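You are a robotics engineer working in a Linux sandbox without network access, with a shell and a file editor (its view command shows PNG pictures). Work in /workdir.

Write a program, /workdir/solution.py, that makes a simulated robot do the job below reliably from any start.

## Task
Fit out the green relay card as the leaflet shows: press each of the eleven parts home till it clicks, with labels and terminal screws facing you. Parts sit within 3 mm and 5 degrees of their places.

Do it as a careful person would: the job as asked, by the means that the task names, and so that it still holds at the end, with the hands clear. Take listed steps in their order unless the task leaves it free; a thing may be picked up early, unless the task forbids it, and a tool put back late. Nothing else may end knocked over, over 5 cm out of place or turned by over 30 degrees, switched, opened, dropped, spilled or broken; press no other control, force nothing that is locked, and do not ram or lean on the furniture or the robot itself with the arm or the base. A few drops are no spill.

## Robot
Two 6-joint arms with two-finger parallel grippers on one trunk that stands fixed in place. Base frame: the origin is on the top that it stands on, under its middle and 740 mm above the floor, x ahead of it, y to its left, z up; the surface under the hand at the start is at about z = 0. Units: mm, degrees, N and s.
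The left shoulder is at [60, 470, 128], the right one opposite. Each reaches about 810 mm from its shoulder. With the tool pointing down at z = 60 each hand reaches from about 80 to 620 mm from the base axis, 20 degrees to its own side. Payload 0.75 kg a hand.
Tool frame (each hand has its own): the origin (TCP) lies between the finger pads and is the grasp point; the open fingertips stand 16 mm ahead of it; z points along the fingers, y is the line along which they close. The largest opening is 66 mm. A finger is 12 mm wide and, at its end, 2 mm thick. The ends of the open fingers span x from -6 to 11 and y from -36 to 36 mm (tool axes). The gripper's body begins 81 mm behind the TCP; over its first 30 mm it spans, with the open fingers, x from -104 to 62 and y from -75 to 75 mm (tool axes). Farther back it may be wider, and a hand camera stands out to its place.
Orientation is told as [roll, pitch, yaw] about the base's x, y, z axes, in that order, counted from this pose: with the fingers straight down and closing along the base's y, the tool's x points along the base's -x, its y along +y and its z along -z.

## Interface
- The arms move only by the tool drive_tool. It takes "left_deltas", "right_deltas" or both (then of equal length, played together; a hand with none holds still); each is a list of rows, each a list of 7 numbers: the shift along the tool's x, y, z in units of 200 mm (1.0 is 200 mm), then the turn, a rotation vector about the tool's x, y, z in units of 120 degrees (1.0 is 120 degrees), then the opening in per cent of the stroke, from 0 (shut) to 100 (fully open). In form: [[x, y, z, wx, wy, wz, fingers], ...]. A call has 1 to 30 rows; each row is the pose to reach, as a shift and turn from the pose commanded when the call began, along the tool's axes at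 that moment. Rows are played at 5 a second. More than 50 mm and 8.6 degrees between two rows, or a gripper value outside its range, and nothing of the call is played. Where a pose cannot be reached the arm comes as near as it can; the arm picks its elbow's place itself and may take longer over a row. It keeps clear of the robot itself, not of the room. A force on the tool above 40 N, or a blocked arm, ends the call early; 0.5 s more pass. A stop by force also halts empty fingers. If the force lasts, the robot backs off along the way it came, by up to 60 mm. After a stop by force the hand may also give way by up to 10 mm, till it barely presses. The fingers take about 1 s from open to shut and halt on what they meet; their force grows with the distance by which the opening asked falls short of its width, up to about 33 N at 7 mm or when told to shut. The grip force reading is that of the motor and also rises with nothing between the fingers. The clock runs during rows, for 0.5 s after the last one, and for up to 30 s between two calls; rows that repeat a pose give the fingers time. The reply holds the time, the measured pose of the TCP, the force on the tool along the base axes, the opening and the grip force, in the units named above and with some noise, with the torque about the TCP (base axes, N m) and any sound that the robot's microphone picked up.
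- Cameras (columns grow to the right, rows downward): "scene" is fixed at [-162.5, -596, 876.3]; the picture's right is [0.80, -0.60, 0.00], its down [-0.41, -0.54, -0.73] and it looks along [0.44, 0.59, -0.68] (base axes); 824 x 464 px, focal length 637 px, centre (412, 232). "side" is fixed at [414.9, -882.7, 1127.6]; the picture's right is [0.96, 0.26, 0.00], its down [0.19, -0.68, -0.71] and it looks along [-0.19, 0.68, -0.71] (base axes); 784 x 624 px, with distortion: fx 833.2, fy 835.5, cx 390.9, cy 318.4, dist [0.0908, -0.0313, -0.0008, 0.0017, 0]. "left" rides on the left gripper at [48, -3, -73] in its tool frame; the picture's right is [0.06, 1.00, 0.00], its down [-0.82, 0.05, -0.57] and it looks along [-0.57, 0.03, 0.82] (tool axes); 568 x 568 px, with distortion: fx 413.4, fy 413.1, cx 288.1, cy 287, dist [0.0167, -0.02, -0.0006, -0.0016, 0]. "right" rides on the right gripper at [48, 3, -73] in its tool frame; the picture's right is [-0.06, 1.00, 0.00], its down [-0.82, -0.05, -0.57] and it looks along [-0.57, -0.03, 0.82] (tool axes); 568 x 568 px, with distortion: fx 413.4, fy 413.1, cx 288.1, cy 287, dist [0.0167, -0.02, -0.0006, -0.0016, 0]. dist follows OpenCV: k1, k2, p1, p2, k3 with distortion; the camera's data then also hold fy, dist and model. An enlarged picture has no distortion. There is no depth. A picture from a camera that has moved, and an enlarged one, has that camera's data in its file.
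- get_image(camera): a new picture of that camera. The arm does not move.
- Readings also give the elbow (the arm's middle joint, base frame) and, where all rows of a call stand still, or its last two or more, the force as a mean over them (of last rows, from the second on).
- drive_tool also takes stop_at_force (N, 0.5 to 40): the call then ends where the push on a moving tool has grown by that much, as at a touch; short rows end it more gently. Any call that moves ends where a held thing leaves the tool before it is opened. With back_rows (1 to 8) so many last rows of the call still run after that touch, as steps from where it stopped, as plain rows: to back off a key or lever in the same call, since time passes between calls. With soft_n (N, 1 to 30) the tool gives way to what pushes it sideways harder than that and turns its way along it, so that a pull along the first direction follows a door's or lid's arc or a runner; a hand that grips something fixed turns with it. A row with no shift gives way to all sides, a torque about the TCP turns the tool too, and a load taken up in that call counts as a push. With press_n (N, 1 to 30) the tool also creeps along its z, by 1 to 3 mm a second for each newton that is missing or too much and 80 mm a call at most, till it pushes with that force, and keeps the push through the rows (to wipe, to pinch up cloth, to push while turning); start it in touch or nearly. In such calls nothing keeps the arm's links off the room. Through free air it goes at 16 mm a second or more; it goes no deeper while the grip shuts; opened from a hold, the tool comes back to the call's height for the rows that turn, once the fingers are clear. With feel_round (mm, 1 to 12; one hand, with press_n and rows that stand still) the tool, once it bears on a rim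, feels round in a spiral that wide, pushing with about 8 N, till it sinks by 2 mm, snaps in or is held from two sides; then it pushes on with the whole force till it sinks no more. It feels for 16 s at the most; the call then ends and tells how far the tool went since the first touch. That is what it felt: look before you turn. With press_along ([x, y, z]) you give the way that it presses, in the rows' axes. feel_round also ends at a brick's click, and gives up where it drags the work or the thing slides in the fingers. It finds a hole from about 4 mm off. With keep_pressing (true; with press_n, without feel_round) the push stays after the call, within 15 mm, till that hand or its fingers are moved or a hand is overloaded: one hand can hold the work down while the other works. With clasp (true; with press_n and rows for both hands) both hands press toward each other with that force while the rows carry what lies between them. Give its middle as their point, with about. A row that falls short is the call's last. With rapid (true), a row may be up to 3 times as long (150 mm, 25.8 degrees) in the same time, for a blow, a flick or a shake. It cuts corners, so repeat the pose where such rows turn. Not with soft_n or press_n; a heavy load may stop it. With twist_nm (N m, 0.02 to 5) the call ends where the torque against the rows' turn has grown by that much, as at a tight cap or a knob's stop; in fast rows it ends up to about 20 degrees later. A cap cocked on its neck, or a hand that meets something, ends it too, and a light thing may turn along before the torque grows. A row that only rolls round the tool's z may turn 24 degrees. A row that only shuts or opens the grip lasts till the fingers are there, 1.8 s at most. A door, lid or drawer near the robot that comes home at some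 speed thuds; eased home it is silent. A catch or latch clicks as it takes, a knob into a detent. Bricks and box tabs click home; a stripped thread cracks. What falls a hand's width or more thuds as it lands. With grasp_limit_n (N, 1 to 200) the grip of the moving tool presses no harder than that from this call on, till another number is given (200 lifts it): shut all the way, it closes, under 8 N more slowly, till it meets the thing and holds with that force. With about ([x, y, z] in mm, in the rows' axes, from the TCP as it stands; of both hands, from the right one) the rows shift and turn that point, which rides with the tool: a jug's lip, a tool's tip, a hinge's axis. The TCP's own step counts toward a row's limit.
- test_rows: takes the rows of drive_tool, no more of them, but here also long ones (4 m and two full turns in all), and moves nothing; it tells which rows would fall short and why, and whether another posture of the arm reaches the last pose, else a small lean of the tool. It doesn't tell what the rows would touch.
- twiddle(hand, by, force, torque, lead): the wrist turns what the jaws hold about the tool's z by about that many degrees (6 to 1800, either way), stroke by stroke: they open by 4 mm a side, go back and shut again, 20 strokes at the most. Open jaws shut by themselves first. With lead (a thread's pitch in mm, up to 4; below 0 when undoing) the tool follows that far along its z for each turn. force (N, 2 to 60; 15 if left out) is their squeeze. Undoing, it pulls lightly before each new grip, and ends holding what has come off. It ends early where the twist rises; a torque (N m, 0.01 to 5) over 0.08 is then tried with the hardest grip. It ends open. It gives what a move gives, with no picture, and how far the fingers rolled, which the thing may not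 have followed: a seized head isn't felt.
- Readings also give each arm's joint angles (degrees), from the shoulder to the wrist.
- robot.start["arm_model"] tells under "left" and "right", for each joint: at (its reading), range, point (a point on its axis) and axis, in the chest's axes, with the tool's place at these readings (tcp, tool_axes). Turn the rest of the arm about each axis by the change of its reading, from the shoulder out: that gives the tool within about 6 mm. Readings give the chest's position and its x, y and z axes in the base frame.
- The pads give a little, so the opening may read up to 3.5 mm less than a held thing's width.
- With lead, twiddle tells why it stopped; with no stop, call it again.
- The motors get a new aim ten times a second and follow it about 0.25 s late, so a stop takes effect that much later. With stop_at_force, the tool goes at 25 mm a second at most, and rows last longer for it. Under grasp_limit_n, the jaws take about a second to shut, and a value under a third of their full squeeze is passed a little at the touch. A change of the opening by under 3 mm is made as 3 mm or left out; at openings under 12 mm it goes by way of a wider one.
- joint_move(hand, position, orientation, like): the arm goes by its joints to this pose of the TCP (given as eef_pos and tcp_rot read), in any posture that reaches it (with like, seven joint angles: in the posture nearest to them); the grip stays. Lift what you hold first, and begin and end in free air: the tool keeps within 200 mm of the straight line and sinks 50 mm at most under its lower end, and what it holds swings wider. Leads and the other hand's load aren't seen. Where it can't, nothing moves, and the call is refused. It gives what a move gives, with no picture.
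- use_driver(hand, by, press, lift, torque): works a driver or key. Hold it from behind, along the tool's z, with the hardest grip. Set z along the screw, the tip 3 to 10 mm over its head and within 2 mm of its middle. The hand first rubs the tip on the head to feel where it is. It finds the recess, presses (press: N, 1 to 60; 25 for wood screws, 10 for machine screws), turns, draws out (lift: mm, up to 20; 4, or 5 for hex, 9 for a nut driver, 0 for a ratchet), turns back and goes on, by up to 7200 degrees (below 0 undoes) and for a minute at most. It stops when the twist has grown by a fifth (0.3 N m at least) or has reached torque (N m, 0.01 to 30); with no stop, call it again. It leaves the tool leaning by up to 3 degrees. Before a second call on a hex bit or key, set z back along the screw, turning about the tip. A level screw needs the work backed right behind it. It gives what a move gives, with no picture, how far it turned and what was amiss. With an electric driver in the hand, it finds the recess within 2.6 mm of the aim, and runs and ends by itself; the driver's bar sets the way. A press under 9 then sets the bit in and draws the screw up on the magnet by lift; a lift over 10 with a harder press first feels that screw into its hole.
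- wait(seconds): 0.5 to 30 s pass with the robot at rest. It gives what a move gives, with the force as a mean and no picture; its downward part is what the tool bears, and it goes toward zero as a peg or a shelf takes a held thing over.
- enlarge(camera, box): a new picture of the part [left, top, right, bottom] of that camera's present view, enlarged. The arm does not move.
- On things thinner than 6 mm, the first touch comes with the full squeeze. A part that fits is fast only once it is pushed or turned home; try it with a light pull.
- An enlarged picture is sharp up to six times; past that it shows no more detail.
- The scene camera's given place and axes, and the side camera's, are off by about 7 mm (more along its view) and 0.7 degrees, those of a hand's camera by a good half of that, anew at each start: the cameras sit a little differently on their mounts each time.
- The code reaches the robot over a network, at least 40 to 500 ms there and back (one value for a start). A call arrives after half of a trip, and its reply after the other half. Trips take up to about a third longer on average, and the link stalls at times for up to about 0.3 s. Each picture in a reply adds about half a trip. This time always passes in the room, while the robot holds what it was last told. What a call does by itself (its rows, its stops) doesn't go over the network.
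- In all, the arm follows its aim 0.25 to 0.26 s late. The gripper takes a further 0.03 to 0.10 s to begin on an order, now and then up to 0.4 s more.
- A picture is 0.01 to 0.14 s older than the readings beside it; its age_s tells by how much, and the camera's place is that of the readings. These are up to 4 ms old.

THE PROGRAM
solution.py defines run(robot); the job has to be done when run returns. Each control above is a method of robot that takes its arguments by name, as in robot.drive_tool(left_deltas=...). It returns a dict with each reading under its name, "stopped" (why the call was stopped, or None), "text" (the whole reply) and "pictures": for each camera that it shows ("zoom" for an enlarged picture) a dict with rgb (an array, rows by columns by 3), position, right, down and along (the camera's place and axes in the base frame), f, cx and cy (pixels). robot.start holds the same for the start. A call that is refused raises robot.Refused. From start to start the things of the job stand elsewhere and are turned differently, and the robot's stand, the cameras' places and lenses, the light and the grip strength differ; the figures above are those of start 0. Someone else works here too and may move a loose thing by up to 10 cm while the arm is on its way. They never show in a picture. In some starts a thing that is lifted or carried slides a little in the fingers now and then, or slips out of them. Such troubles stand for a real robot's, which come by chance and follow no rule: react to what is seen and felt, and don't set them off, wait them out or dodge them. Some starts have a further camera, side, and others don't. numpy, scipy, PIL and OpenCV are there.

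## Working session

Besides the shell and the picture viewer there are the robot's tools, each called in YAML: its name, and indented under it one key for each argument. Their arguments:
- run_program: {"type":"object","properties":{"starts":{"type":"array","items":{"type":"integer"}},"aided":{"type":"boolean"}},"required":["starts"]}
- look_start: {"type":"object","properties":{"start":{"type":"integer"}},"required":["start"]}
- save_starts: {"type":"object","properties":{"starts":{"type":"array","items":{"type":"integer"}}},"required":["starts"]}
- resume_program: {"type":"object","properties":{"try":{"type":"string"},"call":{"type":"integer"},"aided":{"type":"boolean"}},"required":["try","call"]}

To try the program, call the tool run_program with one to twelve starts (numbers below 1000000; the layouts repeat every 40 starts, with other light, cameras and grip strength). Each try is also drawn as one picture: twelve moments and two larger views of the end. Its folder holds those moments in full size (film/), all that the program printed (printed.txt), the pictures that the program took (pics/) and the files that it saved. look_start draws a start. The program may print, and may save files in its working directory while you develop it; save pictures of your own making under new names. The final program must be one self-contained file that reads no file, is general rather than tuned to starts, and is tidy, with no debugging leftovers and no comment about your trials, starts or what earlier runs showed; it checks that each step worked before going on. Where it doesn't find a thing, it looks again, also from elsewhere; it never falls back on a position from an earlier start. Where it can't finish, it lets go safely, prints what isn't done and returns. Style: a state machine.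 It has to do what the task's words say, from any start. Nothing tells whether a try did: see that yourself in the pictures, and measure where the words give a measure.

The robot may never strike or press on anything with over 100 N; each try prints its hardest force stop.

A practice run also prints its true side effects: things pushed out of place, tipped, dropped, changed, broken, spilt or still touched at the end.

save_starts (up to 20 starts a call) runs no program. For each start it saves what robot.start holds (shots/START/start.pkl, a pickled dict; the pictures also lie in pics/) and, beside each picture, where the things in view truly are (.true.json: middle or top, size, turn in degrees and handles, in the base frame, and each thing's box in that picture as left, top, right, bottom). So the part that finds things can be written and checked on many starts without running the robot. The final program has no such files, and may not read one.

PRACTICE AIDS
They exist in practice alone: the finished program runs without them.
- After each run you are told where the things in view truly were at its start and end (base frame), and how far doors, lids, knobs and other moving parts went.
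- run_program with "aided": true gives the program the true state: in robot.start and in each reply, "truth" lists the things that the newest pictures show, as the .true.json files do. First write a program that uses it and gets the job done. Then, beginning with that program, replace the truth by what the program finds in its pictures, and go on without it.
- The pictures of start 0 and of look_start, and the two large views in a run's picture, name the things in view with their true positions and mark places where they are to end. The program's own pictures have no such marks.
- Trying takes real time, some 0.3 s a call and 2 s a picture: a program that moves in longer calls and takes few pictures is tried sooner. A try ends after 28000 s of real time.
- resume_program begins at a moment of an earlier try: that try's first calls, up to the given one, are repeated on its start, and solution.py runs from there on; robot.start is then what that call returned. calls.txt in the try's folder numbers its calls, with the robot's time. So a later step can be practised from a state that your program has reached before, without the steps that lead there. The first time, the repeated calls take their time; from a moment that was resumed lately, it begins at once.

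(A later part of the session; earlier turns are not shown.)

run_program:
  starts: [0]
  aided: true

```text
start 0: the program ran to its end; ended at 4 s after 10 calls; force stops 0; side effects: none; picture: runs/003_start0/film.png
truly, at the start (base frame, mm): plug-in relay middle [412.0, 376.0, 21.0], turned -79.0 degrees; plug-in relay middle [170.0, 252.0, 21.0], turned 99.0 degrees; plug-in relay middle [200.0, 390.0, 21.0], turned -32.0 degrees; timer module middle [345.0, 341.0, 24.0], turned 84.0 degrees; processor module middle [376.0, 270.0, 11.0], turned 11.0 degrees; orange terminal block middle [366.0, -32.0, 12.0], turned -176.0 degrees; green terminal block middle [141.0, -98.0, 8.0], turned -123.0 degrees; grey terminal block middle [242.0, -202.0, 12.0], turned -157.0 degrees; red fuse middle [122.0, -1.0, 3.0], turned 149.0 degrees; beige fuse middle [167.0, -162.0, 3.0], turned -67.0 degrees; fuse cover middle [377.0, 117.0, 16.0], turned 30.0 degrees; clogged element middle [390.0, -440.0, 18.0], turned 90.0 degrees; leaflet middle [541.0, -560.0, 133.0], turned -90.0 degrees; scrap tray middle [280.0, -365.0, 15.0], turned -90.0 degrees; parts holder middle [310.0, -135.0, 7.0], turned -90.0 degrees
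truly, at the end (base frame, mm): plug-in relay middle [412.0, 376.0, 21.0], turned -79.0 degrees; plug-in relay middle [170.0, 252.0, 21.0], turned 99.0 degrees; plug-in relay middle [200.0, 390.0, 21.0], turned -32.0 degrees; timer module middle [345.0, 341.0, 24.0], turned 84.0 degrees; processor module middle [376.0, 270.0, 11.0], turned 11.0 degrees; orange terminal block middle [366.0, -32.0, 12.0], turned -176.0 degrees; green terminal block middle [141.0, -98.0, 8.0], turned -123.0 degrees; grey terminal block middle [242.0, -202.0, 12.0], turned -157.0 degrees; red fuse middle [122.0, -1.0, 3.0], turned 149.0 degrees; beige fuse middle [167.0, -162.0, 3.0], turned -67.0 degrees; fuse cover middle [377.0, 117.0, 16.0], turned 30.0 degrees; clogged element middle [390.0, -440.0, 18.0], turned 90.0 degrees; leaflet middle [541.0, -560.0, 133.0], turned -90.0 degrees; scrap tray middle [280.0, -365.0, 15.0], turned -90.0 degrees; parts holder middle [310.0, -135.0, 7.0], turned -90.0 degrees; leaflet middle [543.0, 51.0, 133.0], turned -90.0 degrees
grees; no clear posture reaches the last pose from here)', 'left hand would fall short': 'row 2, 3, 4, 5 (row 2: joint 5 at its end (1 is at the shoulder); short by 93.0 mm and 0.0 degrees; no clear posture reaches the last pose from here)', 'truth': [{'name': 'plug-in relay', 'centre': [412.0, 376.0, 21.0], 'size': [36.0, 28.0, 42.0], 'yaw': -79.0, 'tilt': 0, 'foot_top_z': [0.0, 42.0]}, {'name': 'plug-in relay', 'centre': [170.0, 252.0, 21.0], 'size': [36.0, 28.0, 42.0], 'yaw': 99.0, 'tilt': 0, 'foot_top_z': [0.0, 42.0]}, {'name': 'plug-in relay', 'centre': [200.0, 390.0, 21.0], 'size': [36.0, 28.0, 42.0], 'yaw': -32.0, 'tilt': 0, 'foot_top_z': [0.0, 42.0]}, {'name': 'timer module', 'centre': [345.0, 341.0, 24.0], 'size':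 [36.0, 28.0, 47.0], 'yaw': 84.0, 'tilt': 0, 'foot_top_z': [0.0, 47.0]}, {'name': 'processor module', 'centre': [376.0, 270.0, 11.0], 'size': [52.0, 32.0, 22.0], 'yaw': 11.0, 'tilt': 0, 'foot_top_z': [0.0, 22.0]}, {'name': 'orange terminal block', 'centre': [366.0, -32.0, 12.0], 'size': [15.0, 15.0, 24.0], 'yaw': -176.0, 'tilt': 0, 'foot_top_z': [0.0, 25.0]}, {'name': 'green terminal block', 'centre': [141.0, -98.0, 8.0], 'size': [20.0, 15.0, 24.0], 'yaw': -123.0, 'tilt': 90, 'foot_top_z': [0.0, 15.0]}, {'name': 'grey terminal block', 'centre': [242.0, -202.0, 12.0], 'size': [30.0, 15.0, 24.0], 'yaw': -157.0, 'tilt': 0, 'foot_top_z': [0.0, 25.0]}, {'name': 'red fuse', 'centre': [122.0, -1.0, 3.0], 'size': [5.0, 19.0, 19.0], 'yaw': 149.0, 'tilt': 90, 'foot_top_z': [0.0, 5.0]}, {'name': 'beige fuse', 'centre': [167.0, -162.0, 3.0], 'size': [5.0, 19.0, 19.0], 'yaw': -67.0, 'tilt': 90, 'foot_top_z': [0.0, 5.0]}, {'name': 'fuse cover', 'centre': [377.0, 117.0, 16.0], 'size': [53.0, 33.0, 31.0], 'yaw': 30.0, 'tilt': 0, 'foot_top_z': [0.0, 31.0]}, {'name': 'clogged element', 'centre': [390.0, -440.0, 18.0], 'size': [30.0, 30.0, 36.0], 'yaw': 90.0, 'tilt': 0, 'foot_top_z': [0.0, 36.0]}, {'name': 'leaflet', 'centre': [541.0, -560.0, 133.0], 'size': [420.0, 193.0, 265.0], 'yaw': -90.0, 'tilt': 0, 'foot_top_z': [0.0, 265.0]}, {'name': 'scrap tray', 'centre': [280.0, -365.0, 15.0], 'size': [110.0, 90.0, 30.0], 'yaw': -90.0, 'tilt': 0, 'foot_top_z': [0.0, 30.0]}, {'name': 'parts holder', 'centre': [310.0, -135.0, 7.0], 'size': [48.0, 200.0, 13.0], 'yaw': -90.0, 'tilt': 0, 'foot_top_z': [0.0, 13.0]}, {'name': 'leaflet', 'centre': [543.0, 51.0, 133.0], 'size': [420.0, 193.0, 265.0], 'yaw': -90.0, 'tilt': 0, 'foot_top_z': [0.0, 265.0]}], 'pictures': {}}
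```

```bash
cd /workdir; ls -R runs/003_start0; cat runs/003_start0/calls.txt; cut -c1-1800 runs/003_start0/printed.txt | grep -v "^\[{'name" | sed -n '1,2p;9,20p'
```

```text
runs/003_start0:
calls.txt
film
film.png
pics
printed.txt
solution.py

runs/003_start0/film:
00_0s.png
01_0s.png
02_0s.png
03_0s.png
04_0s.png
05_0s.png
06_4s.png
07_4s.png
08_4s.png
09_4s.png
10_4s.png
11_4s.png

runs/003_start0/pics:
000_left.json
000_left.png
000_right.json
000_right.png
000_scene.json
000_scene.png
000_side.json
000_side.png
001_zoom.json
001_zoom.png
002_zoom.json
002_zoom.png
003_zoom.json
003_zoom.png
004_zoom.json
004_zoom.png
005_zoom.json
005_zoom.png
006_zoom.json
006_zoom.png
007_zoom.json
007_zoom.png
009_left.json
009_left.png
1 0.2 s enlarge
2 0.4 s enlarge
3 0.7 s enlarge
4 0.9 s enlarge
5 1.2 s enlarge
6 1.4 s enlarge
7 1.7 s enlarge
8 3.5 s drive_tool
9 3.6 s get_image
10 3.9 s test_rows
['Refused', 'start']
1.6120662689208984 {'stopped': None, 'text': '1.72 times; it has an f, cx and cy of its own', '1.72 times; it has an f, cx and cy of its own': '', 'pictures': {'zoom': {'position': array([-162.5, -596. ,  876.3]), 'right': array([ 0.8004, -0.5994,  0.    ]), 'down': array([-0.4068, -0.5432, -0.7345]), 'along': array([ 0.4403,  0.5879, -0.6786]), 'f': 1095.4, 'cx': 226.4, 'cy': 295.6, 'age_s': 0.093, 'rgb': (464, 824, 3)}}}
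8.782414197921753 {'stopped': None, 'text': "time_s: 3.5\nleft_eef_pos: [335.9, 357.0, 256.9]\nleft_tcp_rot: [0.5, 0.9, 0.0]\nleft_contact_force: [-2.5, 1.5, -2.3]\nleft_moment: [0.03, -0.03, -0.02]\nleft_finger_gap: 66.0\nleft_finger_force: 0.1\nleft_joint angles: [22.4, -10.7, 0.0, 96.4, -0.1, 95.4, 22.3]\nleft_elbow: [62.0, 469.0, 433.9]\nright_eef_pos: [395.4, -469.7, 203.4]\nright_tcp_rot: [-0.1, 0.9, 0.1]\nright_contact_force: [-1.5, 0.5, 0.0]\nright_moment: [-0.02, -0.07, -0.01]\nright_finger_gap: 66.0\nright_finger_force: 0.1\nright_joint angles: [0.1, -3.7, 0.0, 99.1, -0.1, 85.5, 0.0]\nright_elbow: [99.9, -470.0, 431.1]\nleft joints allow a turn about the tool's z of: [190.0, -150.0]\nchest position: [-0.1, -0.0, 128.1]\nchest axes: [[1.0, 0.0, 0.0], [0.0, 1.0, 0.0], [0.0, 0.0, 1.0]]", 'time_s': 3.5, 'left_eef_pos': [335.9, 357.0, 256.9], 'left_tcp_rot': [0.5, 0.9, 0.0], 'left_contact_force': [-2.5, 1.5, -2.3], 'left_moment': [0.03, -0.03, -0.02], 'left_finger_gap': 66.0, 'left_finger_force': 0.1, 'left_joint angles': [22.4, -10.7, 0.0, 96.4, -0.1, 95.4, 22.3], 'left_elbow': [62.0, 469.0, 433.9], 'right_eef_pos': [395.4, -469.7, 203.4], 'right_tcp_rot': [-0.1, 0.9, 0.1], 'right_contact_force': [-1.5, 0.5, 0.0], 'right_moment': [-0.02, -0.07, -0.01], 'right_finger_gap': 66.0, 'right_finger_force': 0.1, 'right_joint angles': [0.1, -3.7, 0.0, 99.1, -0.1, 85.5, 0.0], 'right_elbow': [99.9, -470.0, 431.1], "left joints allow a turn about the tool's z of": [190.0, -150.0], 'chest position': [-0.1, -0.0, 128.1], 'chest axes': [[1.0, 0.0, 0.0], [0.0, 1.0, 0.0], [0.0, 0.0, 1.0]], 'pictures': {}}
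9.968571424484253 {'stopped': None, 'text': 'taken', 'taken': '', 'pictures': {'left': {'position': array([289.1, 353.2, 330.6]), 'right': array([-0.0602,  0.9981,  0.0109]), 'down': array([0.826 , 0.0438, 0.5621]), 'along': array([ 0.5606,  0.0429, -0.8271]), 'f': 413.4, 'cx': 288.1, 'cy': 287.0, 'fy': 413.1, 'dist': array([ 0.0167, -0.02  , -0.0006, -0.0016,  0.    ]), 'model': 'radial', 'age_s': 0.097, 'rgb': (568, 568, 3)}}}
10.351605415344238 {'stopped': None, 'text': 'left hand would fall short: row 2, 3, 4, 5 (row 2: joint 5 at its end (1 is at the shoulder); short by 93.0 mm and 0.0 degrees; no clear posture reaches the last pose from here)', 'left hand would fall short': 'row 2, 3, 4, 5 (row 2: joint 5 at its end (1 is at the shoulder); short by 93.0 mm and 0.0 degrees; no clear posture reaches the last pose from here)', 'truth': [{'name': 'plug-in relay', 'centre': [412.0, 376.0, 21.0], 'size': [36.0, 28.0, 42.0], 'yaw': -79.0, 'tilt': 0, 'foot_top_z': [0.0, 42.0]}, {'name': 'plug-in relay', 'centre': [170.0, 252.0, 21.0], 'size': [36.0, 28.0, 42.0], 'yaw': 99.0, 'tilt': 0, 'foot_top_z': [0.0, 42.0]}, {'name': 'plug-in relay', 'centre': [200.0, 390.0, 21.0], 'size': [36.0, 28.0, 42.0], 'yaw': -32.0, 'tilt': 0, 'foot_top_z': [0.0, 42.0]}, {'name': 'timer module', 'centre': [345.0, 341.0, 24.0], 'size': [36.0, 28.0, 47.0], 'yaw': 84.0, 'tilt': 0, 'foot_top_z': [0.0, 47.0]}, {'name': 'processor module', 'centre': [376.0, 270.0, 11.0], 'size': [52.0, 32.0, 22.0], 'yaw': 11.0, 'tilt': 0, 'foot_top_z': [0.0, 22.0]}, {'name': 'orange terminal block', 'centre': [366.0, -32.0, 12.0], 'size': [15.0, 15.0, 24.0], 'yaw': -176.0, 'tilt': 0, 'foot_top_z': [0.0, 25.0]}, {'name': 'green terminal block', 'centre': [141.0, -98.0, 8.0], 'size': [20.0, 15.0, 24.0], 'yaw': -123.0,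 'tilt': 90, 'foot_top_z': [0.0, 15.0]}, {'name': 'grey terminal block', 'centre': [242.0, -202.0, 12.0], 'size': [30.0, 15.0, 24.0], 'yaw': -157.0, 'tilt': 0, 'foot_top_z': [0.0, 25.0]}, {'name': 'red fuse', 'centre': [122.0, -1.0, 3.0], 'size': [5.0, 19.0, 19.0], 'yaw': 149.0, 'tilt': 90, 'foot_top_z': [0.0, 5.0]}, {'name': 'beige fuse', 'centre': [167.0, -162.0, 3.0], 'size': [5.0, 19.0, 19.0], 'yaw': -67.0, 'tilt': 90, 'foot_
```

```bash
cd /workdir; python3 -c "
import cv2,numpy as np
ims=[cv2.imread(f'runs/003_start0/pics/00{i}_zoom.png') for i in range(1,7)]
cv2.imwrite('v/a.png',np.vstack([np.hstack(ims[i:i+2]) for i in (0,2,4)]))
"
```

```text
(no output)
```

View /workdir/v/a.png

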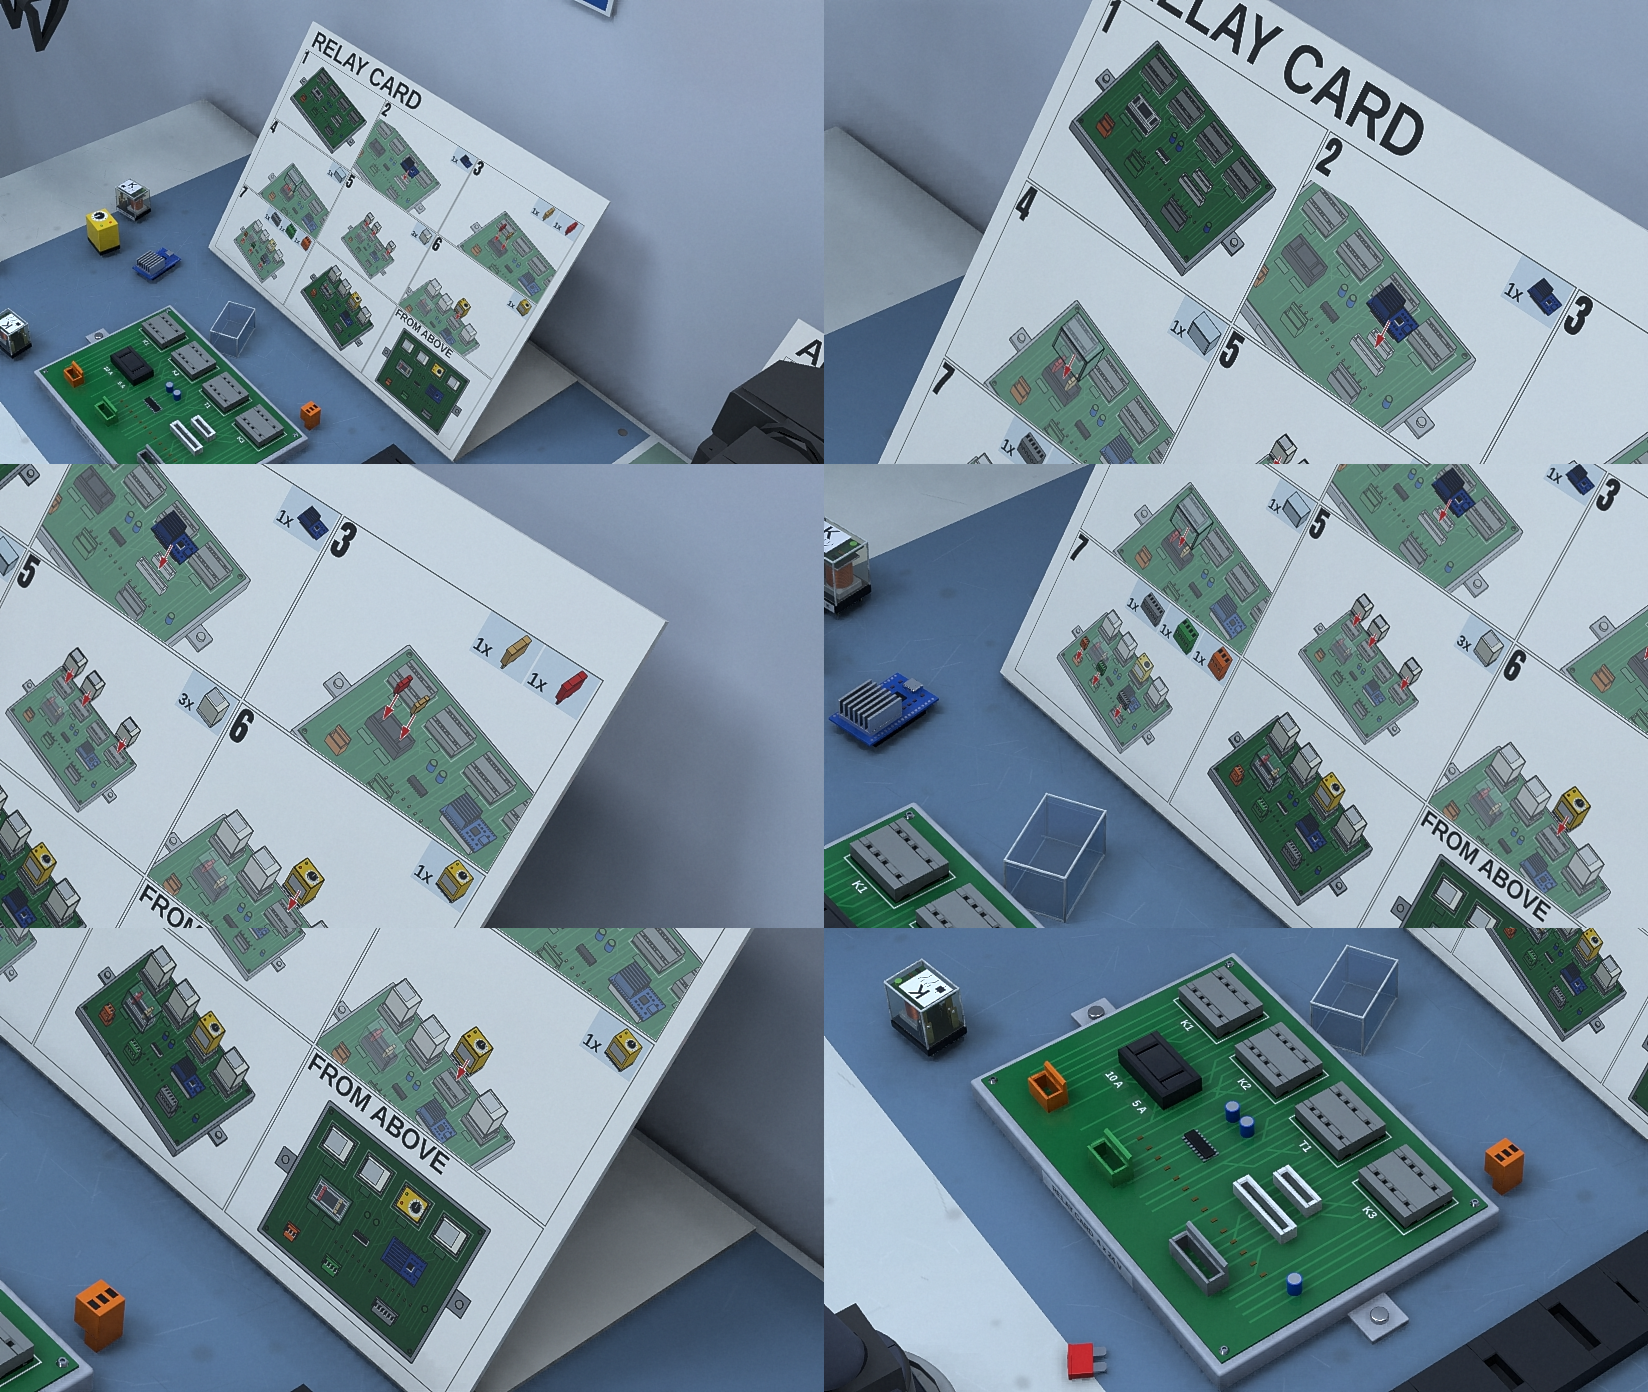

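View /workdir/runs/003_start0/film.png

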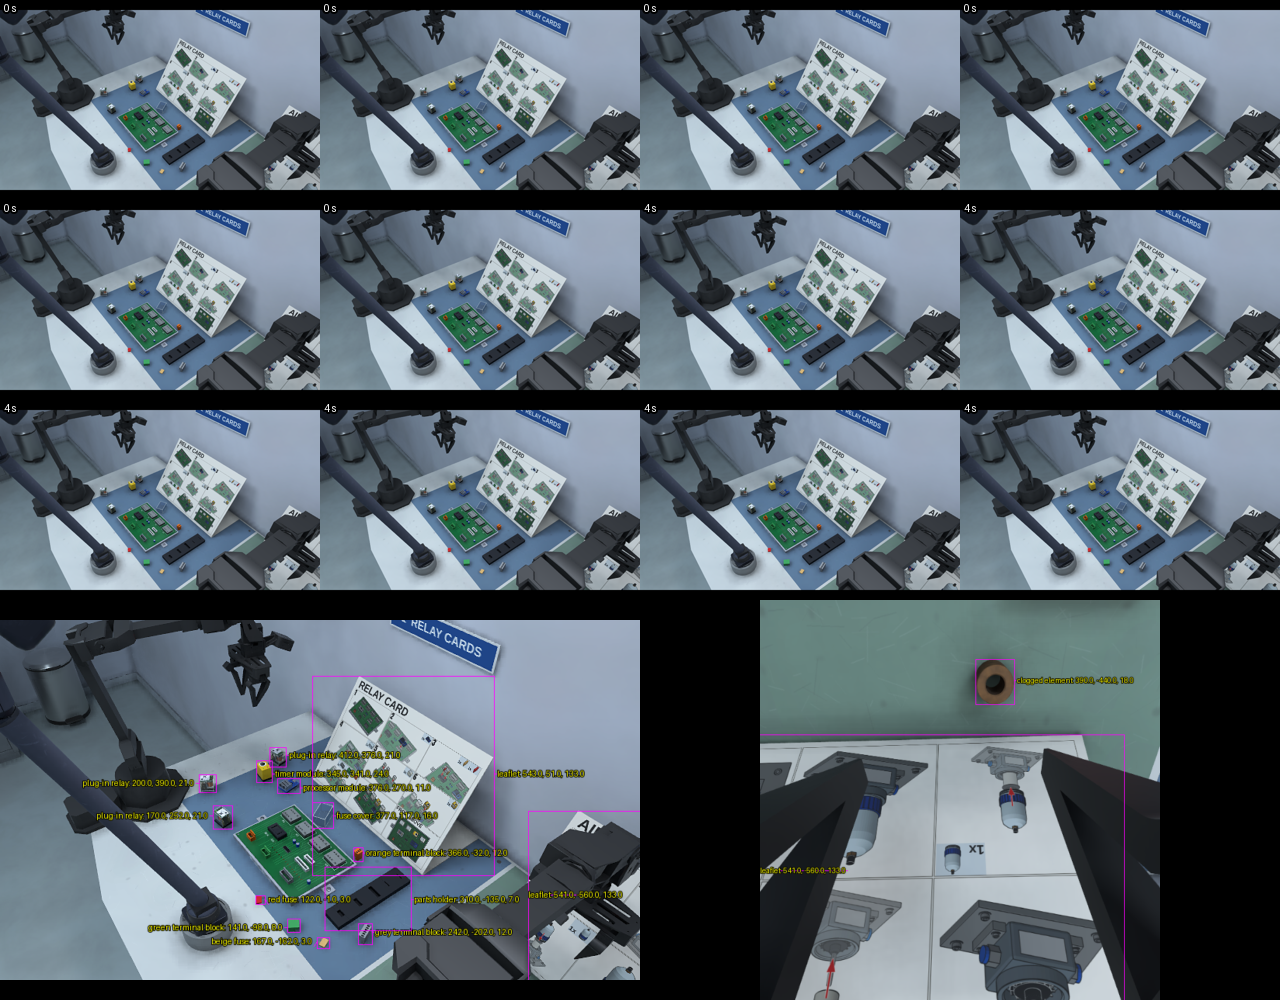

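```bash
cd /workdir; mkdir -p dev; cat > dev/base0.py <<'EOF'
import numpy as np, time, pickle, os
from scipy.spatial.transform import Rotation as Rot
R0=np.diag([-1.,1,-1])
def rotv(v): return Rot.from_rotvec(v).as_matrix()
def logr(R): return Rot.from_matrix(R).as_rotvec()
def rpy(r,p,y): return Rot.from_euler('xyz',[r,p,y],degrees=True).as_matrix()@R0
def to_rpy(R): return Rot.from_matrix(R@R0).as_euler('xyz',degrees=True)
class Rb:
    def __init__(s,robot):
        s.r=robot; s.last=robot.start; s.grip={'left':100,'right':100}; s.log=[]; s.n=0
    def pose(s,h): return np.array(s.last[h+'_eef_pos']),rpy(*s.last[h+'_tcp_rot'])
    def call(s,name,**k):
        r=getattr(s.r,name)(**k); s.n+=1
        if 'left_eef_pos' in r: s.last=r
        s.log.append((s.n,name,k,{a:b for a,b in r.items() if a not in('pictures',)},{a:b for a,b in s.last.items() if a not in('pictures','truth','text')}))
        return r
    def rows(s,h,p,R,step=40,astep=8,hold=1):
        p0,Ra=s.pose(h)
        d=Ra.T@(np.array(p,float)-p0); w=np.degrees(logr(Ra.T@R))
        n=int(max(1,np.ceil(np.linalg.norm(d)/step),np.ceil(np.linalg.norm(w)/astep)))
        return [[*(d*min(i,n)/n/200),*(w*min(i,n)/n/120),s.grip[h]] for i in range(1,n+1+hold)]
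    def go(s,h,p,R,it=1,step=40,**k):
        for _ in range(it):
            rows=s.rows(h,p,R,step)
            while len(rows)>30:
                r=s.call('drive_tool',**{h+'_deltas':rows[:30]},**k); rows=s.rows(h,p,R,step)
                if r['stopped']: print('STOP',r['stopped']); return r
            r=s.call('drive_tool',**{h+'_deltas':[[float(x) for x in q] for q in rows]},**k)
            if r['stopped']: print('STOP',r['stopped']); break
        return r
    def fingers(s,h,g,n=2,**k):
        s.grip[h]=g
        return s.call('drive_tool',**{h+'_deltas':[[0,0,0,0,0,0,g]]*n},**k)
    def img(s,c): return s.call('get_image',camera=c)['pictures'][c]
    def zoom(s,c,u,v,half): return s.call('enlarge',camera=c,box=[int(u-half),int(v-half),int(u+half),int(v+half)])['pictures']['zoom']
    def proj(s,h,P):
        p,R=s.pose(h); q=R.T@(np.array(P,float)-p); sg=1 if h=='left' else -1
        q=q-[48,-3*sg,-73]; r=np.array([.06*sg,1,0]);d=np.array([-.82,.05*sg,-.57]);a=np.array([-.57,.03*sg,.82])
        return 288+413*q@r/(q@a),287+413*q@d/(q@a),q@a
    def save(s): pickle.dump(s.log,open('log.pkl','wb'))
EOF
cat > solution.py <<'EOF'
import sys; sys.path.insert(0,'/workdir/dev')
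from base0 import *
def run(robot):
    print(os.getcwd(),os.cpu_count())
    b=Rb(robot); t=time.time()
    h='left'
    for p,o in [((260,90,170),(0,30,0)),((260,90,110),(0,30,0)),((230,90,110),(0,0,0)),((250,140,110),(0,0,-60)),((250,130,110),(0,0,-90)),((270,100,130),(0,0,-150)),((250,130,110),(0,0,-60))]:
        r=b.go(h,p,rpy(*o))
        print(b.n,p,o,r[h+'_eef_pos'],r[h+'_tcp_rot'],r[h+'_joint angles'],r[h+'_contact_force'],time.time()-t)
        b.img(h)
        if o==(0,30,0) and p[2]==170:
            for u in (150,284,418):
                for v in (180,320): b.zoom(h,u,v,80)
    b.save()
EOF
```

```text
(no output)
```

run_program:
  starts: [0]
  aided: true

```text
start 0: the program ran to its end; ended at 19 s after 20 calls; force stops 0; side effects: none; picture: runs/004_start0/film.png
truly, at the start (base frame, mm): plug-in relay middle [412.0, 376.0, 21.0], turned -79.0 degrees; plug-in relay middle [170.0, 252.0, 21.0], turned 99.0 degrees; plug-in relay middle [200.0, 390.0, 21.0], turned -32.0 degrees; timer module middle [345.0, 341.0, 24.0], turned 84.0 degrees; processor module middle [376.0, 270.0, 11.0], turned 11.0 degrees; orange terminal block middle [366.0, -32.0, 12.0], turned -176.0 degrees; green terminal block middle [141.0, -98.0, 8.0], turned -123.0 degrees; grey terminal block middle [242.0, -202.0, 12.0], turned -157.0 degrees; red fuse middle [122.0, -1.0, 3.0], turned 149.0 degrees; beige fuse middle [167.0, -162.0, 3.0], turned -67.0 degrees; fuse cover middle [377.0, 117.0, 16.0], turned 30.0 degrees; clogged element middle [390.0, -440.0, 18.0], turned 90.0 degrees; leaflet middle [541.0, -560.0, 133.0], turned -90.0 degrees; scrap tray middle [280.0, -365.0, 15.0], turned -90.0 degrees; parts holder middle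 [310.0, -135.0, 7.0], turned -90.0 degrees
truly, at the end (base frame, mm): plug-in relay middle [412.0, 376.0, 21.0], turned -79.0 degrees; plug-in relay middle [170.0, 252.0, 21.0], turned 99.0 degrees; plug-in relay middle [200.0, 390.0, 21.0], turned -32.0 degrees; timer module middle [345.0, 341.0, 24.0], turned 84.0 degrees; processor module middle [376.0, 270.0, 11.0], turned 11.0 degrees; orange terminal block middle [366.0, -32.0, 12.0], turned -176.0 degrees; green terminal block middle [141.0, -98.0, 8.0], turned -123.0 degrees; grey terminal block middle [242.0, -202.0, 12.0], turned -157.0 degrees; red fuse middle [122.0, -1.0, 3.0], turned 149.0 degrees; beige fuse middle [167.0, -162.0, 3.0], turned -67.0 degrees; fuse cover middle [377.0, 117.0, 16.0], turned 30.0 degrees; clogged element middle [390.0, -440.0, 18.0], turned 90.0 degrees; leaflet middle [541.0, -560.0, 133.0], turned -90.0 degrees; scrap tray middle [280.0, -365.0, 15.0], turned -90.0 degrees; parts holder middle [310.0, -135.0, 7.0], turned -90.0 degrees; leaflet middle [543.0, 51.0, 133.0], turned -90.0 degrees
/workdir/runs/004_start0 2
1 (260, 90, 170) (0, 30, 0) [264.2, 93.4, 165.0] [1.0, 29.5, 0.2] [51.5, 26.5, 0.0, 69.4, 22.7, 103.1, 52.8] [-3.2, 4.3, -1.6] 2.1672346591949463
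9 (260, 90, 110) (0, 30, 0) [261.6, 90.6, 113.5] [-0.4, 29.9, 0.3] [51.4, 28.1, 0.0, 77.1, 23.4, 93.9, 49.4] [1.0, -0.6, 0.7] 12.787195682525635
11 (230, 90, 110) (0, 0, 0) [226.5, 86.2, 103.2] [0.8, 0.7, -0.2] [66.4, 15.7, 0.0, 93.4, 0.4, 72.0, 66.0] [1.8, -3.9, 0.2] 16.498599767684937
13 (250, 140, 110) (0, 0, -60) [248.4, 139.9, 112.3] [0.2, -0.1, -59.7] [60.4, 7.6, 0.0, 102.9, -0.2, 69.4, 0.7] [1.4, -3.6, 0.1] 20.49829864501953
15 (250, 130, 110) (0, 0, -90) [249.4, 134.0, 113.9] [0.4, -0.5, -90.1] [60.7, 8.2, 0.0, 101.8, -0.1, 69.4, -29.4] [-1.5, 2.8, -0.2] 23.667322158813477
17 (270, 100, 130) (0, 0, -150) [269.3, 98.0, 130.0] [0.1, -0.2, -150.0] [60.6, 15.0, 0.0, 89.0, 0.1, 75.9, -89.5] [-2.2, 3.0, -1.4] 28.0822172164917
19 (250, 130, 110) (0, 0, -60) [252.0, 128.3, 104.5] [0.0, 1.1, -60.3] [60.7, 11.0, 0.0, 99.9, 0.0, 70.3, 0.4] [2.5, -4.6, 0.5] 32.15272665023804
```

```bash
cd /workdir; cat > dev/tile.py <<'EOF'
import sys,cv2,numpy as np,glob
# usage: tile.py rundir cols scale n1 n2 ...
run=glob.glob(f'/workdir/runs/{int(sys.argv[1]):03d}_*')[0]; cols=int(sys.argv[2]); sc=float(sys.argv[3])
ims=[]
for n in sys.argv[4:]:
    for f in sorted(glob.glob(f'{run}/pics/{int(n):03d}_*.png')):
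        im=cv2.imread(f); 
        im=cv2.resize(im,None,fx=sc,fy=sc,interpolation=cv2.INTER_AREA if sc<1 else cv2.INTER_CUBIC)
        cv2.putText(im,n,(5,20),0,.6,(0,0,255),2); ims.append(im)
H=max(i.shape[0] for i in ims);W=max(i.shape[1] for i in ims)
ims=[cv2.copyMakeBorder(i,0,H-i.shape[0],0,W-i.shape[1],0) for i in ims]
while len(ims)%cols: ims.append(ims[0]*0)
cv2.imwrite('/workdir/v/a.png',np.vstack([np.hstack(ims[i:i+cols]) for i in range(0,len(ims),cols)]))
EOF
python3 dev/tile.py 4 3 1 2 10 12 14 16 18
```

```text
(no output)
```

View /workdir/v/a.png

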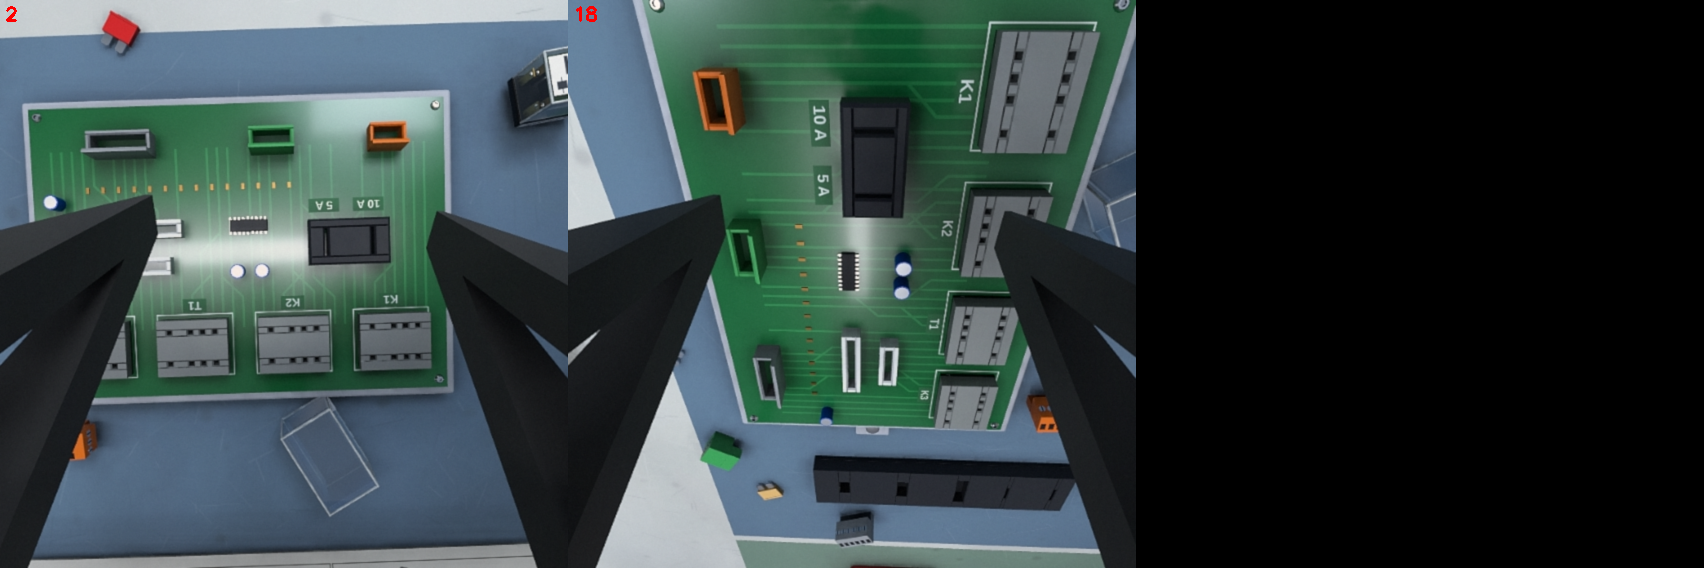

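```bash
cd /workdir; ls runs/004_start0 runs/004_start0/pics; df -h . | tail -1; python3 dev/tile.py 4 3 1 3 5 7 4 6 8
```

```text
runs/004_start0:
calls.txt
film
film.png
log.pkl
pics
printed.txt
solution.py

runs/004_start0/pics:
000_left.json
000_left.png
000_right.json
000_right.png
000_scene.json
000_scene.png
000_side.json
000_side.png
002_left.json
002_left.png
003_zoom.json
003_zoom.png
004_zoom.json
004_zoom.png
005_zoom.json
005_zoom.png
006_zoom.json
006_zoom.png
007_zoom.json
007_zoom.png
008_zoom.json
008_zoom.png
011_left.json
011_left.png
013_left.json
013_left.png
015_left.json
015_left.png
018_left.json
018_left.png
020_left.json
020_left.png
023_left.json
023_left.png
/dev/vda        252G  1.7G   80G   3% /
```

View /workdir/v/a.png

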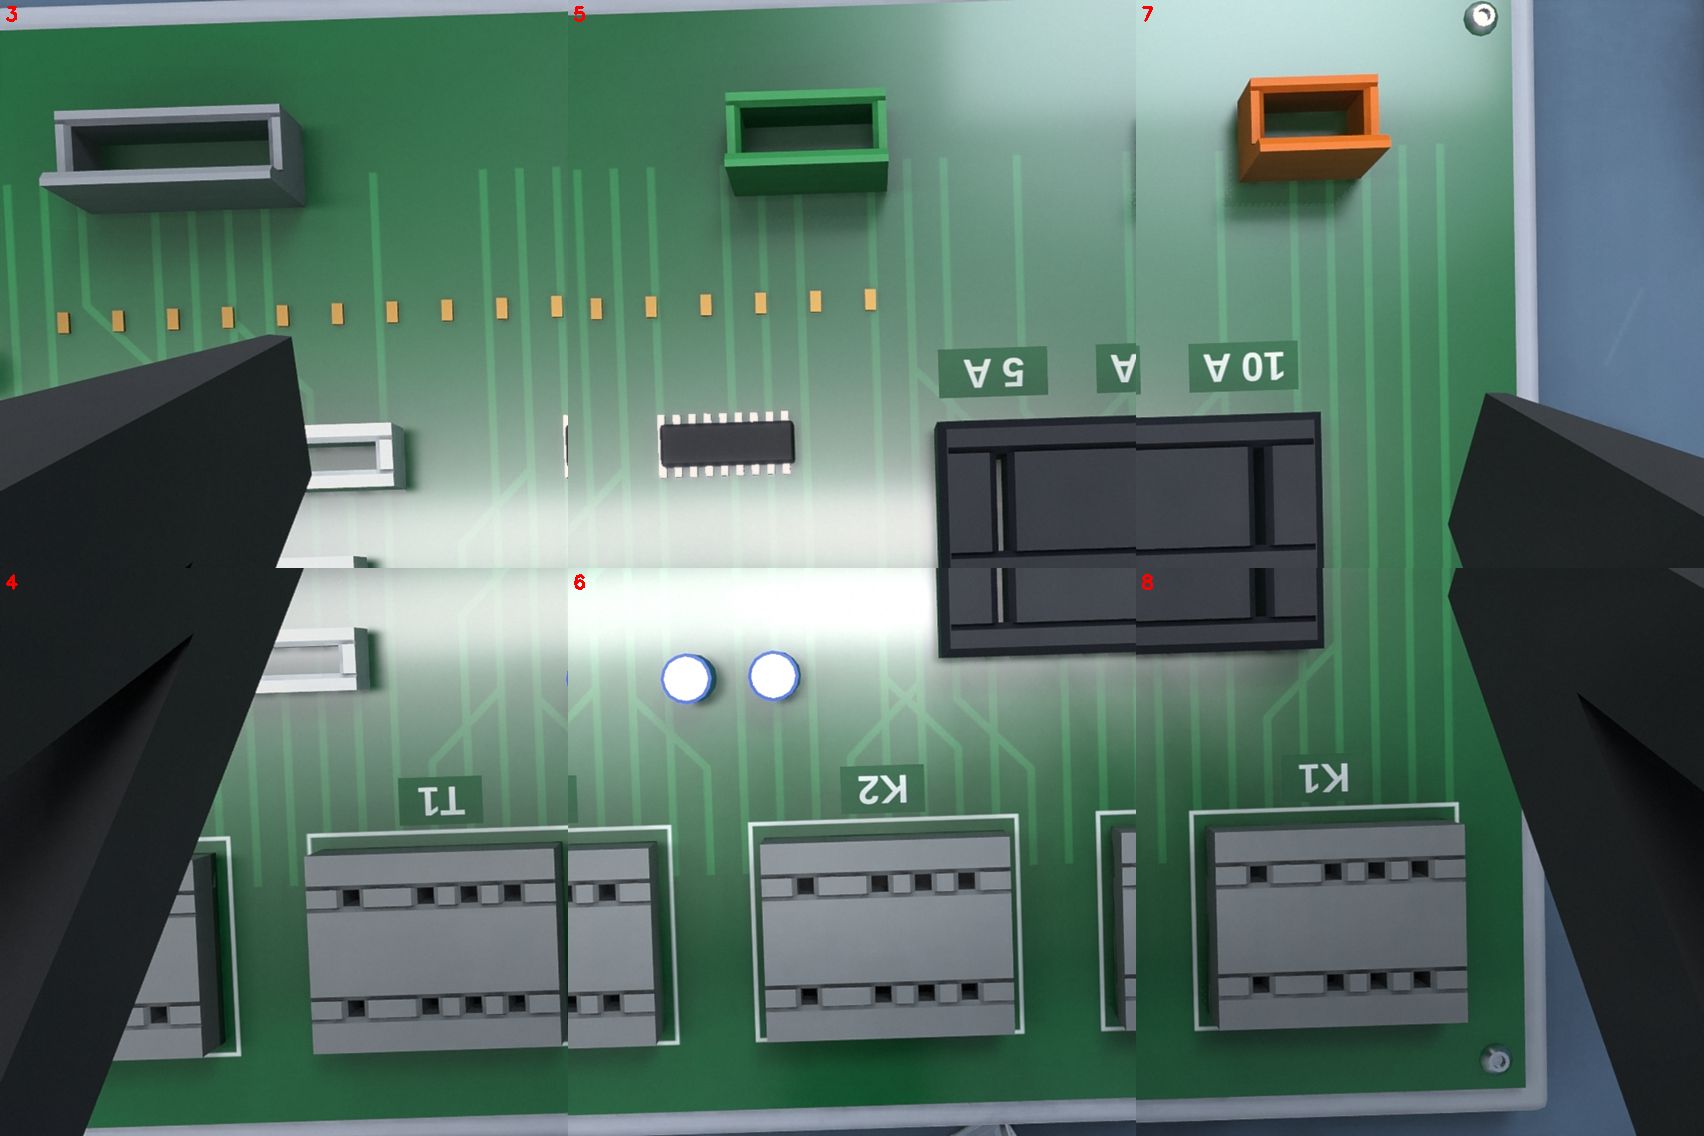

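```bash
cd /workdir; cat >> dev/base0.py <<'EOF'
    def view(s,h,tag,zooms=(),full=True):
        pics=[s.img(h)] if full else []
        for z in zooms: pics.append(s.zoom(h,*z))
        s.nv=getattr(s,'nv',0)+1
        pickle.dump({'tag':tag,'hand':h,'pics':pics,'state':{a:b for a,b in s.last.items() if a not in('pictures','text')}},open(f'view{s.nv:03d}.pkl','wb'))
    def lookat(s,h,P,dist,yaw,pitch,it=1):
        R=Rot.from_euler('z',yaw,degrees=True).as_matrix()@rpy(0,pitch,0)
        sg=1 if h=='left' else -1
        a=np.array([-.57,.03*sg,.82]); c=np.array([48,-3*sg,-73])
        p=np.array(P,float)-R@(c+a*dist)
        return s.go(h,p,R,it)
EOF
cat > dev/tile.py <<'EOF'
import sys,cv2,numpy as np,glob,pickle
# usage: tile.py run cols scale view[.pic] ...
run=glob.glob(f'/workdir/runs/{int(sys.argv[1]):03d}_*')[0]; cols=int(sys.argv[2]); sc=float(sys.argv[3])
ims=[]
for n in sys.argv[4:]:
    a=n.split('.'); v=pickle.load(open(f'{run}/view{int(a[0]):03d}.pkl','rb'))
    for k,p in enumerate(v['pics']):
        if len(a)>1 and k!=int(a[1]): continue
        im=p['rgb'][:,:,::-1].copy()
        im=cv2.resize(im,None,fx=sc,fy=sc,interpolation=cv2.INTER_AREA if sc<1 else cv2.INTER_CUBIC)
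        cv2.putText(im,f'{a[0]}.{k}',(5,20),0,.6,(0,0,255),2); ims.append(im)
H=max(i.shape[0] for i in ims);W=max(i.shape[1] for i in ims)
ims=[cv2.copyMakeBorder(i,0,H-i.shape[0],0,W-i.shape[1],0) for i in ims]
while len(ims)%cols: ims.append(ims[0]*0)
cv2.imwrite('/workdir/v/a.png',np.vstack([np.hstack(ims[i:i+cols]) for i in range(0,len(ims),cols)]))
EOF
cat > solution.py <<'EOF'
import sys; sys.path.insert(0,'/workdir/dev')
from base0 import *
def run(robot):
    b=Rb(robot); t=time.time()
    h='left'
    tiles=[(u,v,100) for v in (100,284,468) for u in (100,284,468) if not (v==468 and u!=284)]
    for P,d,yaw,pitch in [((255,90,15),270,0,30),((255,90,15),230,-60,20),((255,60,15),200,-90,30),((255,130,15),200,-90,30),((255,100,15),230,-150,0),((255,100,15),230,0,-10),((255,90,15),240,-70,-25),((255,90,15),240,-20,-25),((255,110,15),240,-120,-25)]:
        b.lookat(h,P,d,yaw,pitch); b.view(h,'card',tiles)
    for name,P,yaws in [('relay',(170,252,21),(-100,-10,-170)),('timer',(345,341,24),(-100,-10,70)),('proc',(376,270,11),(-80,-20,10)),('cover',(377,117,16),(-60,-20))]:
        for yaw,pitch in [(yaws[0],30)]+[(y,-15) for y in yaws]:
            b.lookat(h,P,210 if pitch<0 else 170,yaw,pitch); u,v,z=b.proj(h,P)
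            b.view(h,name,[(u,v,85)])
    b.go(h,(330,450,250),rpy(0,0,0))
    h='right'
    b.go(h,(300,-400,220),rpy(0,0,30))
    for name,P,yaws in [('grey',(242,-202,12),(50,110,-20)),('beige',(167,-162,3),(70,20,130)),('green',(141,-98,8),(70,20,130)),('red',(122,-1,3),(70,110)),('orange',(366,-32,12),(50,0,100))]:
        for yaw,pitch in [(yaws[0],30)]+[(y,-15) for y in yaws]:
            b.lookat(h,P,180 if pitch<0 else 150,yaw,pitch); u,v,z=b.proj(h,P)
            b.view(h,name,[(u,v,70)])
    print(time.time()-t,b.nv)
    b.save()
EOF
```

```text
(no output)
```

run_program:
  starts: [0]
  aided: true

```text
start 0: the program ran to its end; ended at 159 s after 185 calls; force stops 0; side effects: none; picture: runs/005_start0/film.png
truly, at the start (base frame, mm): plug-in relay middle [412.0, 376.0, 21.0], turned -79.0 degrees; plug-in relay middle [170.0, 252.0, 21.0], turned 99.0 degrees; plug-in relay middle [200.0, 390.0, 21.0], turned -32.0 degrees; timer module middle [345.0, 341.0, 24.0], turned 84.0 degrees; processor module middle [376.0, 270.0, 11.0], turned 11.0 degrees; orange terminal block middle [366.0, -32.0, 12.0], turned -176.0 degrees; green terminal block middle [141.0, -98.0, 8.0], turned -123.0 degrees; grey terminal block middle [242.0, -202.0, 12.0], turned -157.0 degrees; red fuse middle [122.0, -1.0, 3.0], turned 149.0 degrees; beige fuse middle [167.0, -162.0, 3.0], turned -67.0 degrees; fuse cover middle [377.0, 117.0, 16.0], turned 30.0 degrees; clogged element middle [390.0, -440.0, 18.0], turned 90.0 degrees; leaflet middle [541.0, -560.0, 133.0], turned -90.0 degrees; scrap tray middle [280.0, -365.0, 15.0], turned -90.0 degrees; parts holder middle [310.0, -135.0, 7.0], turned -90.0 degrees
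truly, at the end (base frame, mm): plug-in relay middle [412.0, 376.0, 21.0], turned -79.0 degrees; plug-in relay middle [170.0, 252.0, 21.0], turned 99.0 degrees; plug-in relay middle [200.0, 390.0, 21.0], turned -32.0 degrees; timer module middle [345.0, 341.0, 24.0], turned 84.0 degrees; processor module middle [376.0, 270.0, 11.0], turned 11.0 degrees; orange terminal block middle [366.0, -32.0, 12.0], turned -176.0 degrees; green terminal block middle [141.0, -98.0, 8.0], turned -123.0 degrees; grey terminal block middle [242.0, -202.0, 12.0], turned -157.0 degrees; red fuse middle [122.0, -1.0, 3.0], turned 149.0 degrees; beige fuse middle [167.0, -162.0, 3.0], turned -67.0 degrees; fuse cover middle [377.0, 117.0, 16.0], turned 30.0 degrees; parts holder middle [310.0, -135.0, 7.0], turned -90.0 degrees; leaflet middle [543.0, 51.0, 133.0], turned -90.0 degrees; scrap tray middle [280.0, -365.0, 15.0], turned -90.0 degrees; clogged element middle [390.0, -440.0, 18.0], turned 90.0 degrees
335.62745451927185 43
```

```bash
cd /workdir; python3 dev/tile.py 5 4 0.85 10.1 11.1 12.1 13.1 14.1 15.1 16.1 17.1 18.1 19.1 20.1 21.1; cp v/a.png v/b.png;  python3 dev/tile.py 5 5 0.65 22.1 23.1 25.1 26.1 27.1 28.1 29.1 30.1 31.1 32.1 33.1 34.1 35.1 36.1 37.1 38.1 40.1 41.1 42.1 43.1
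```

```text
(no output)
```

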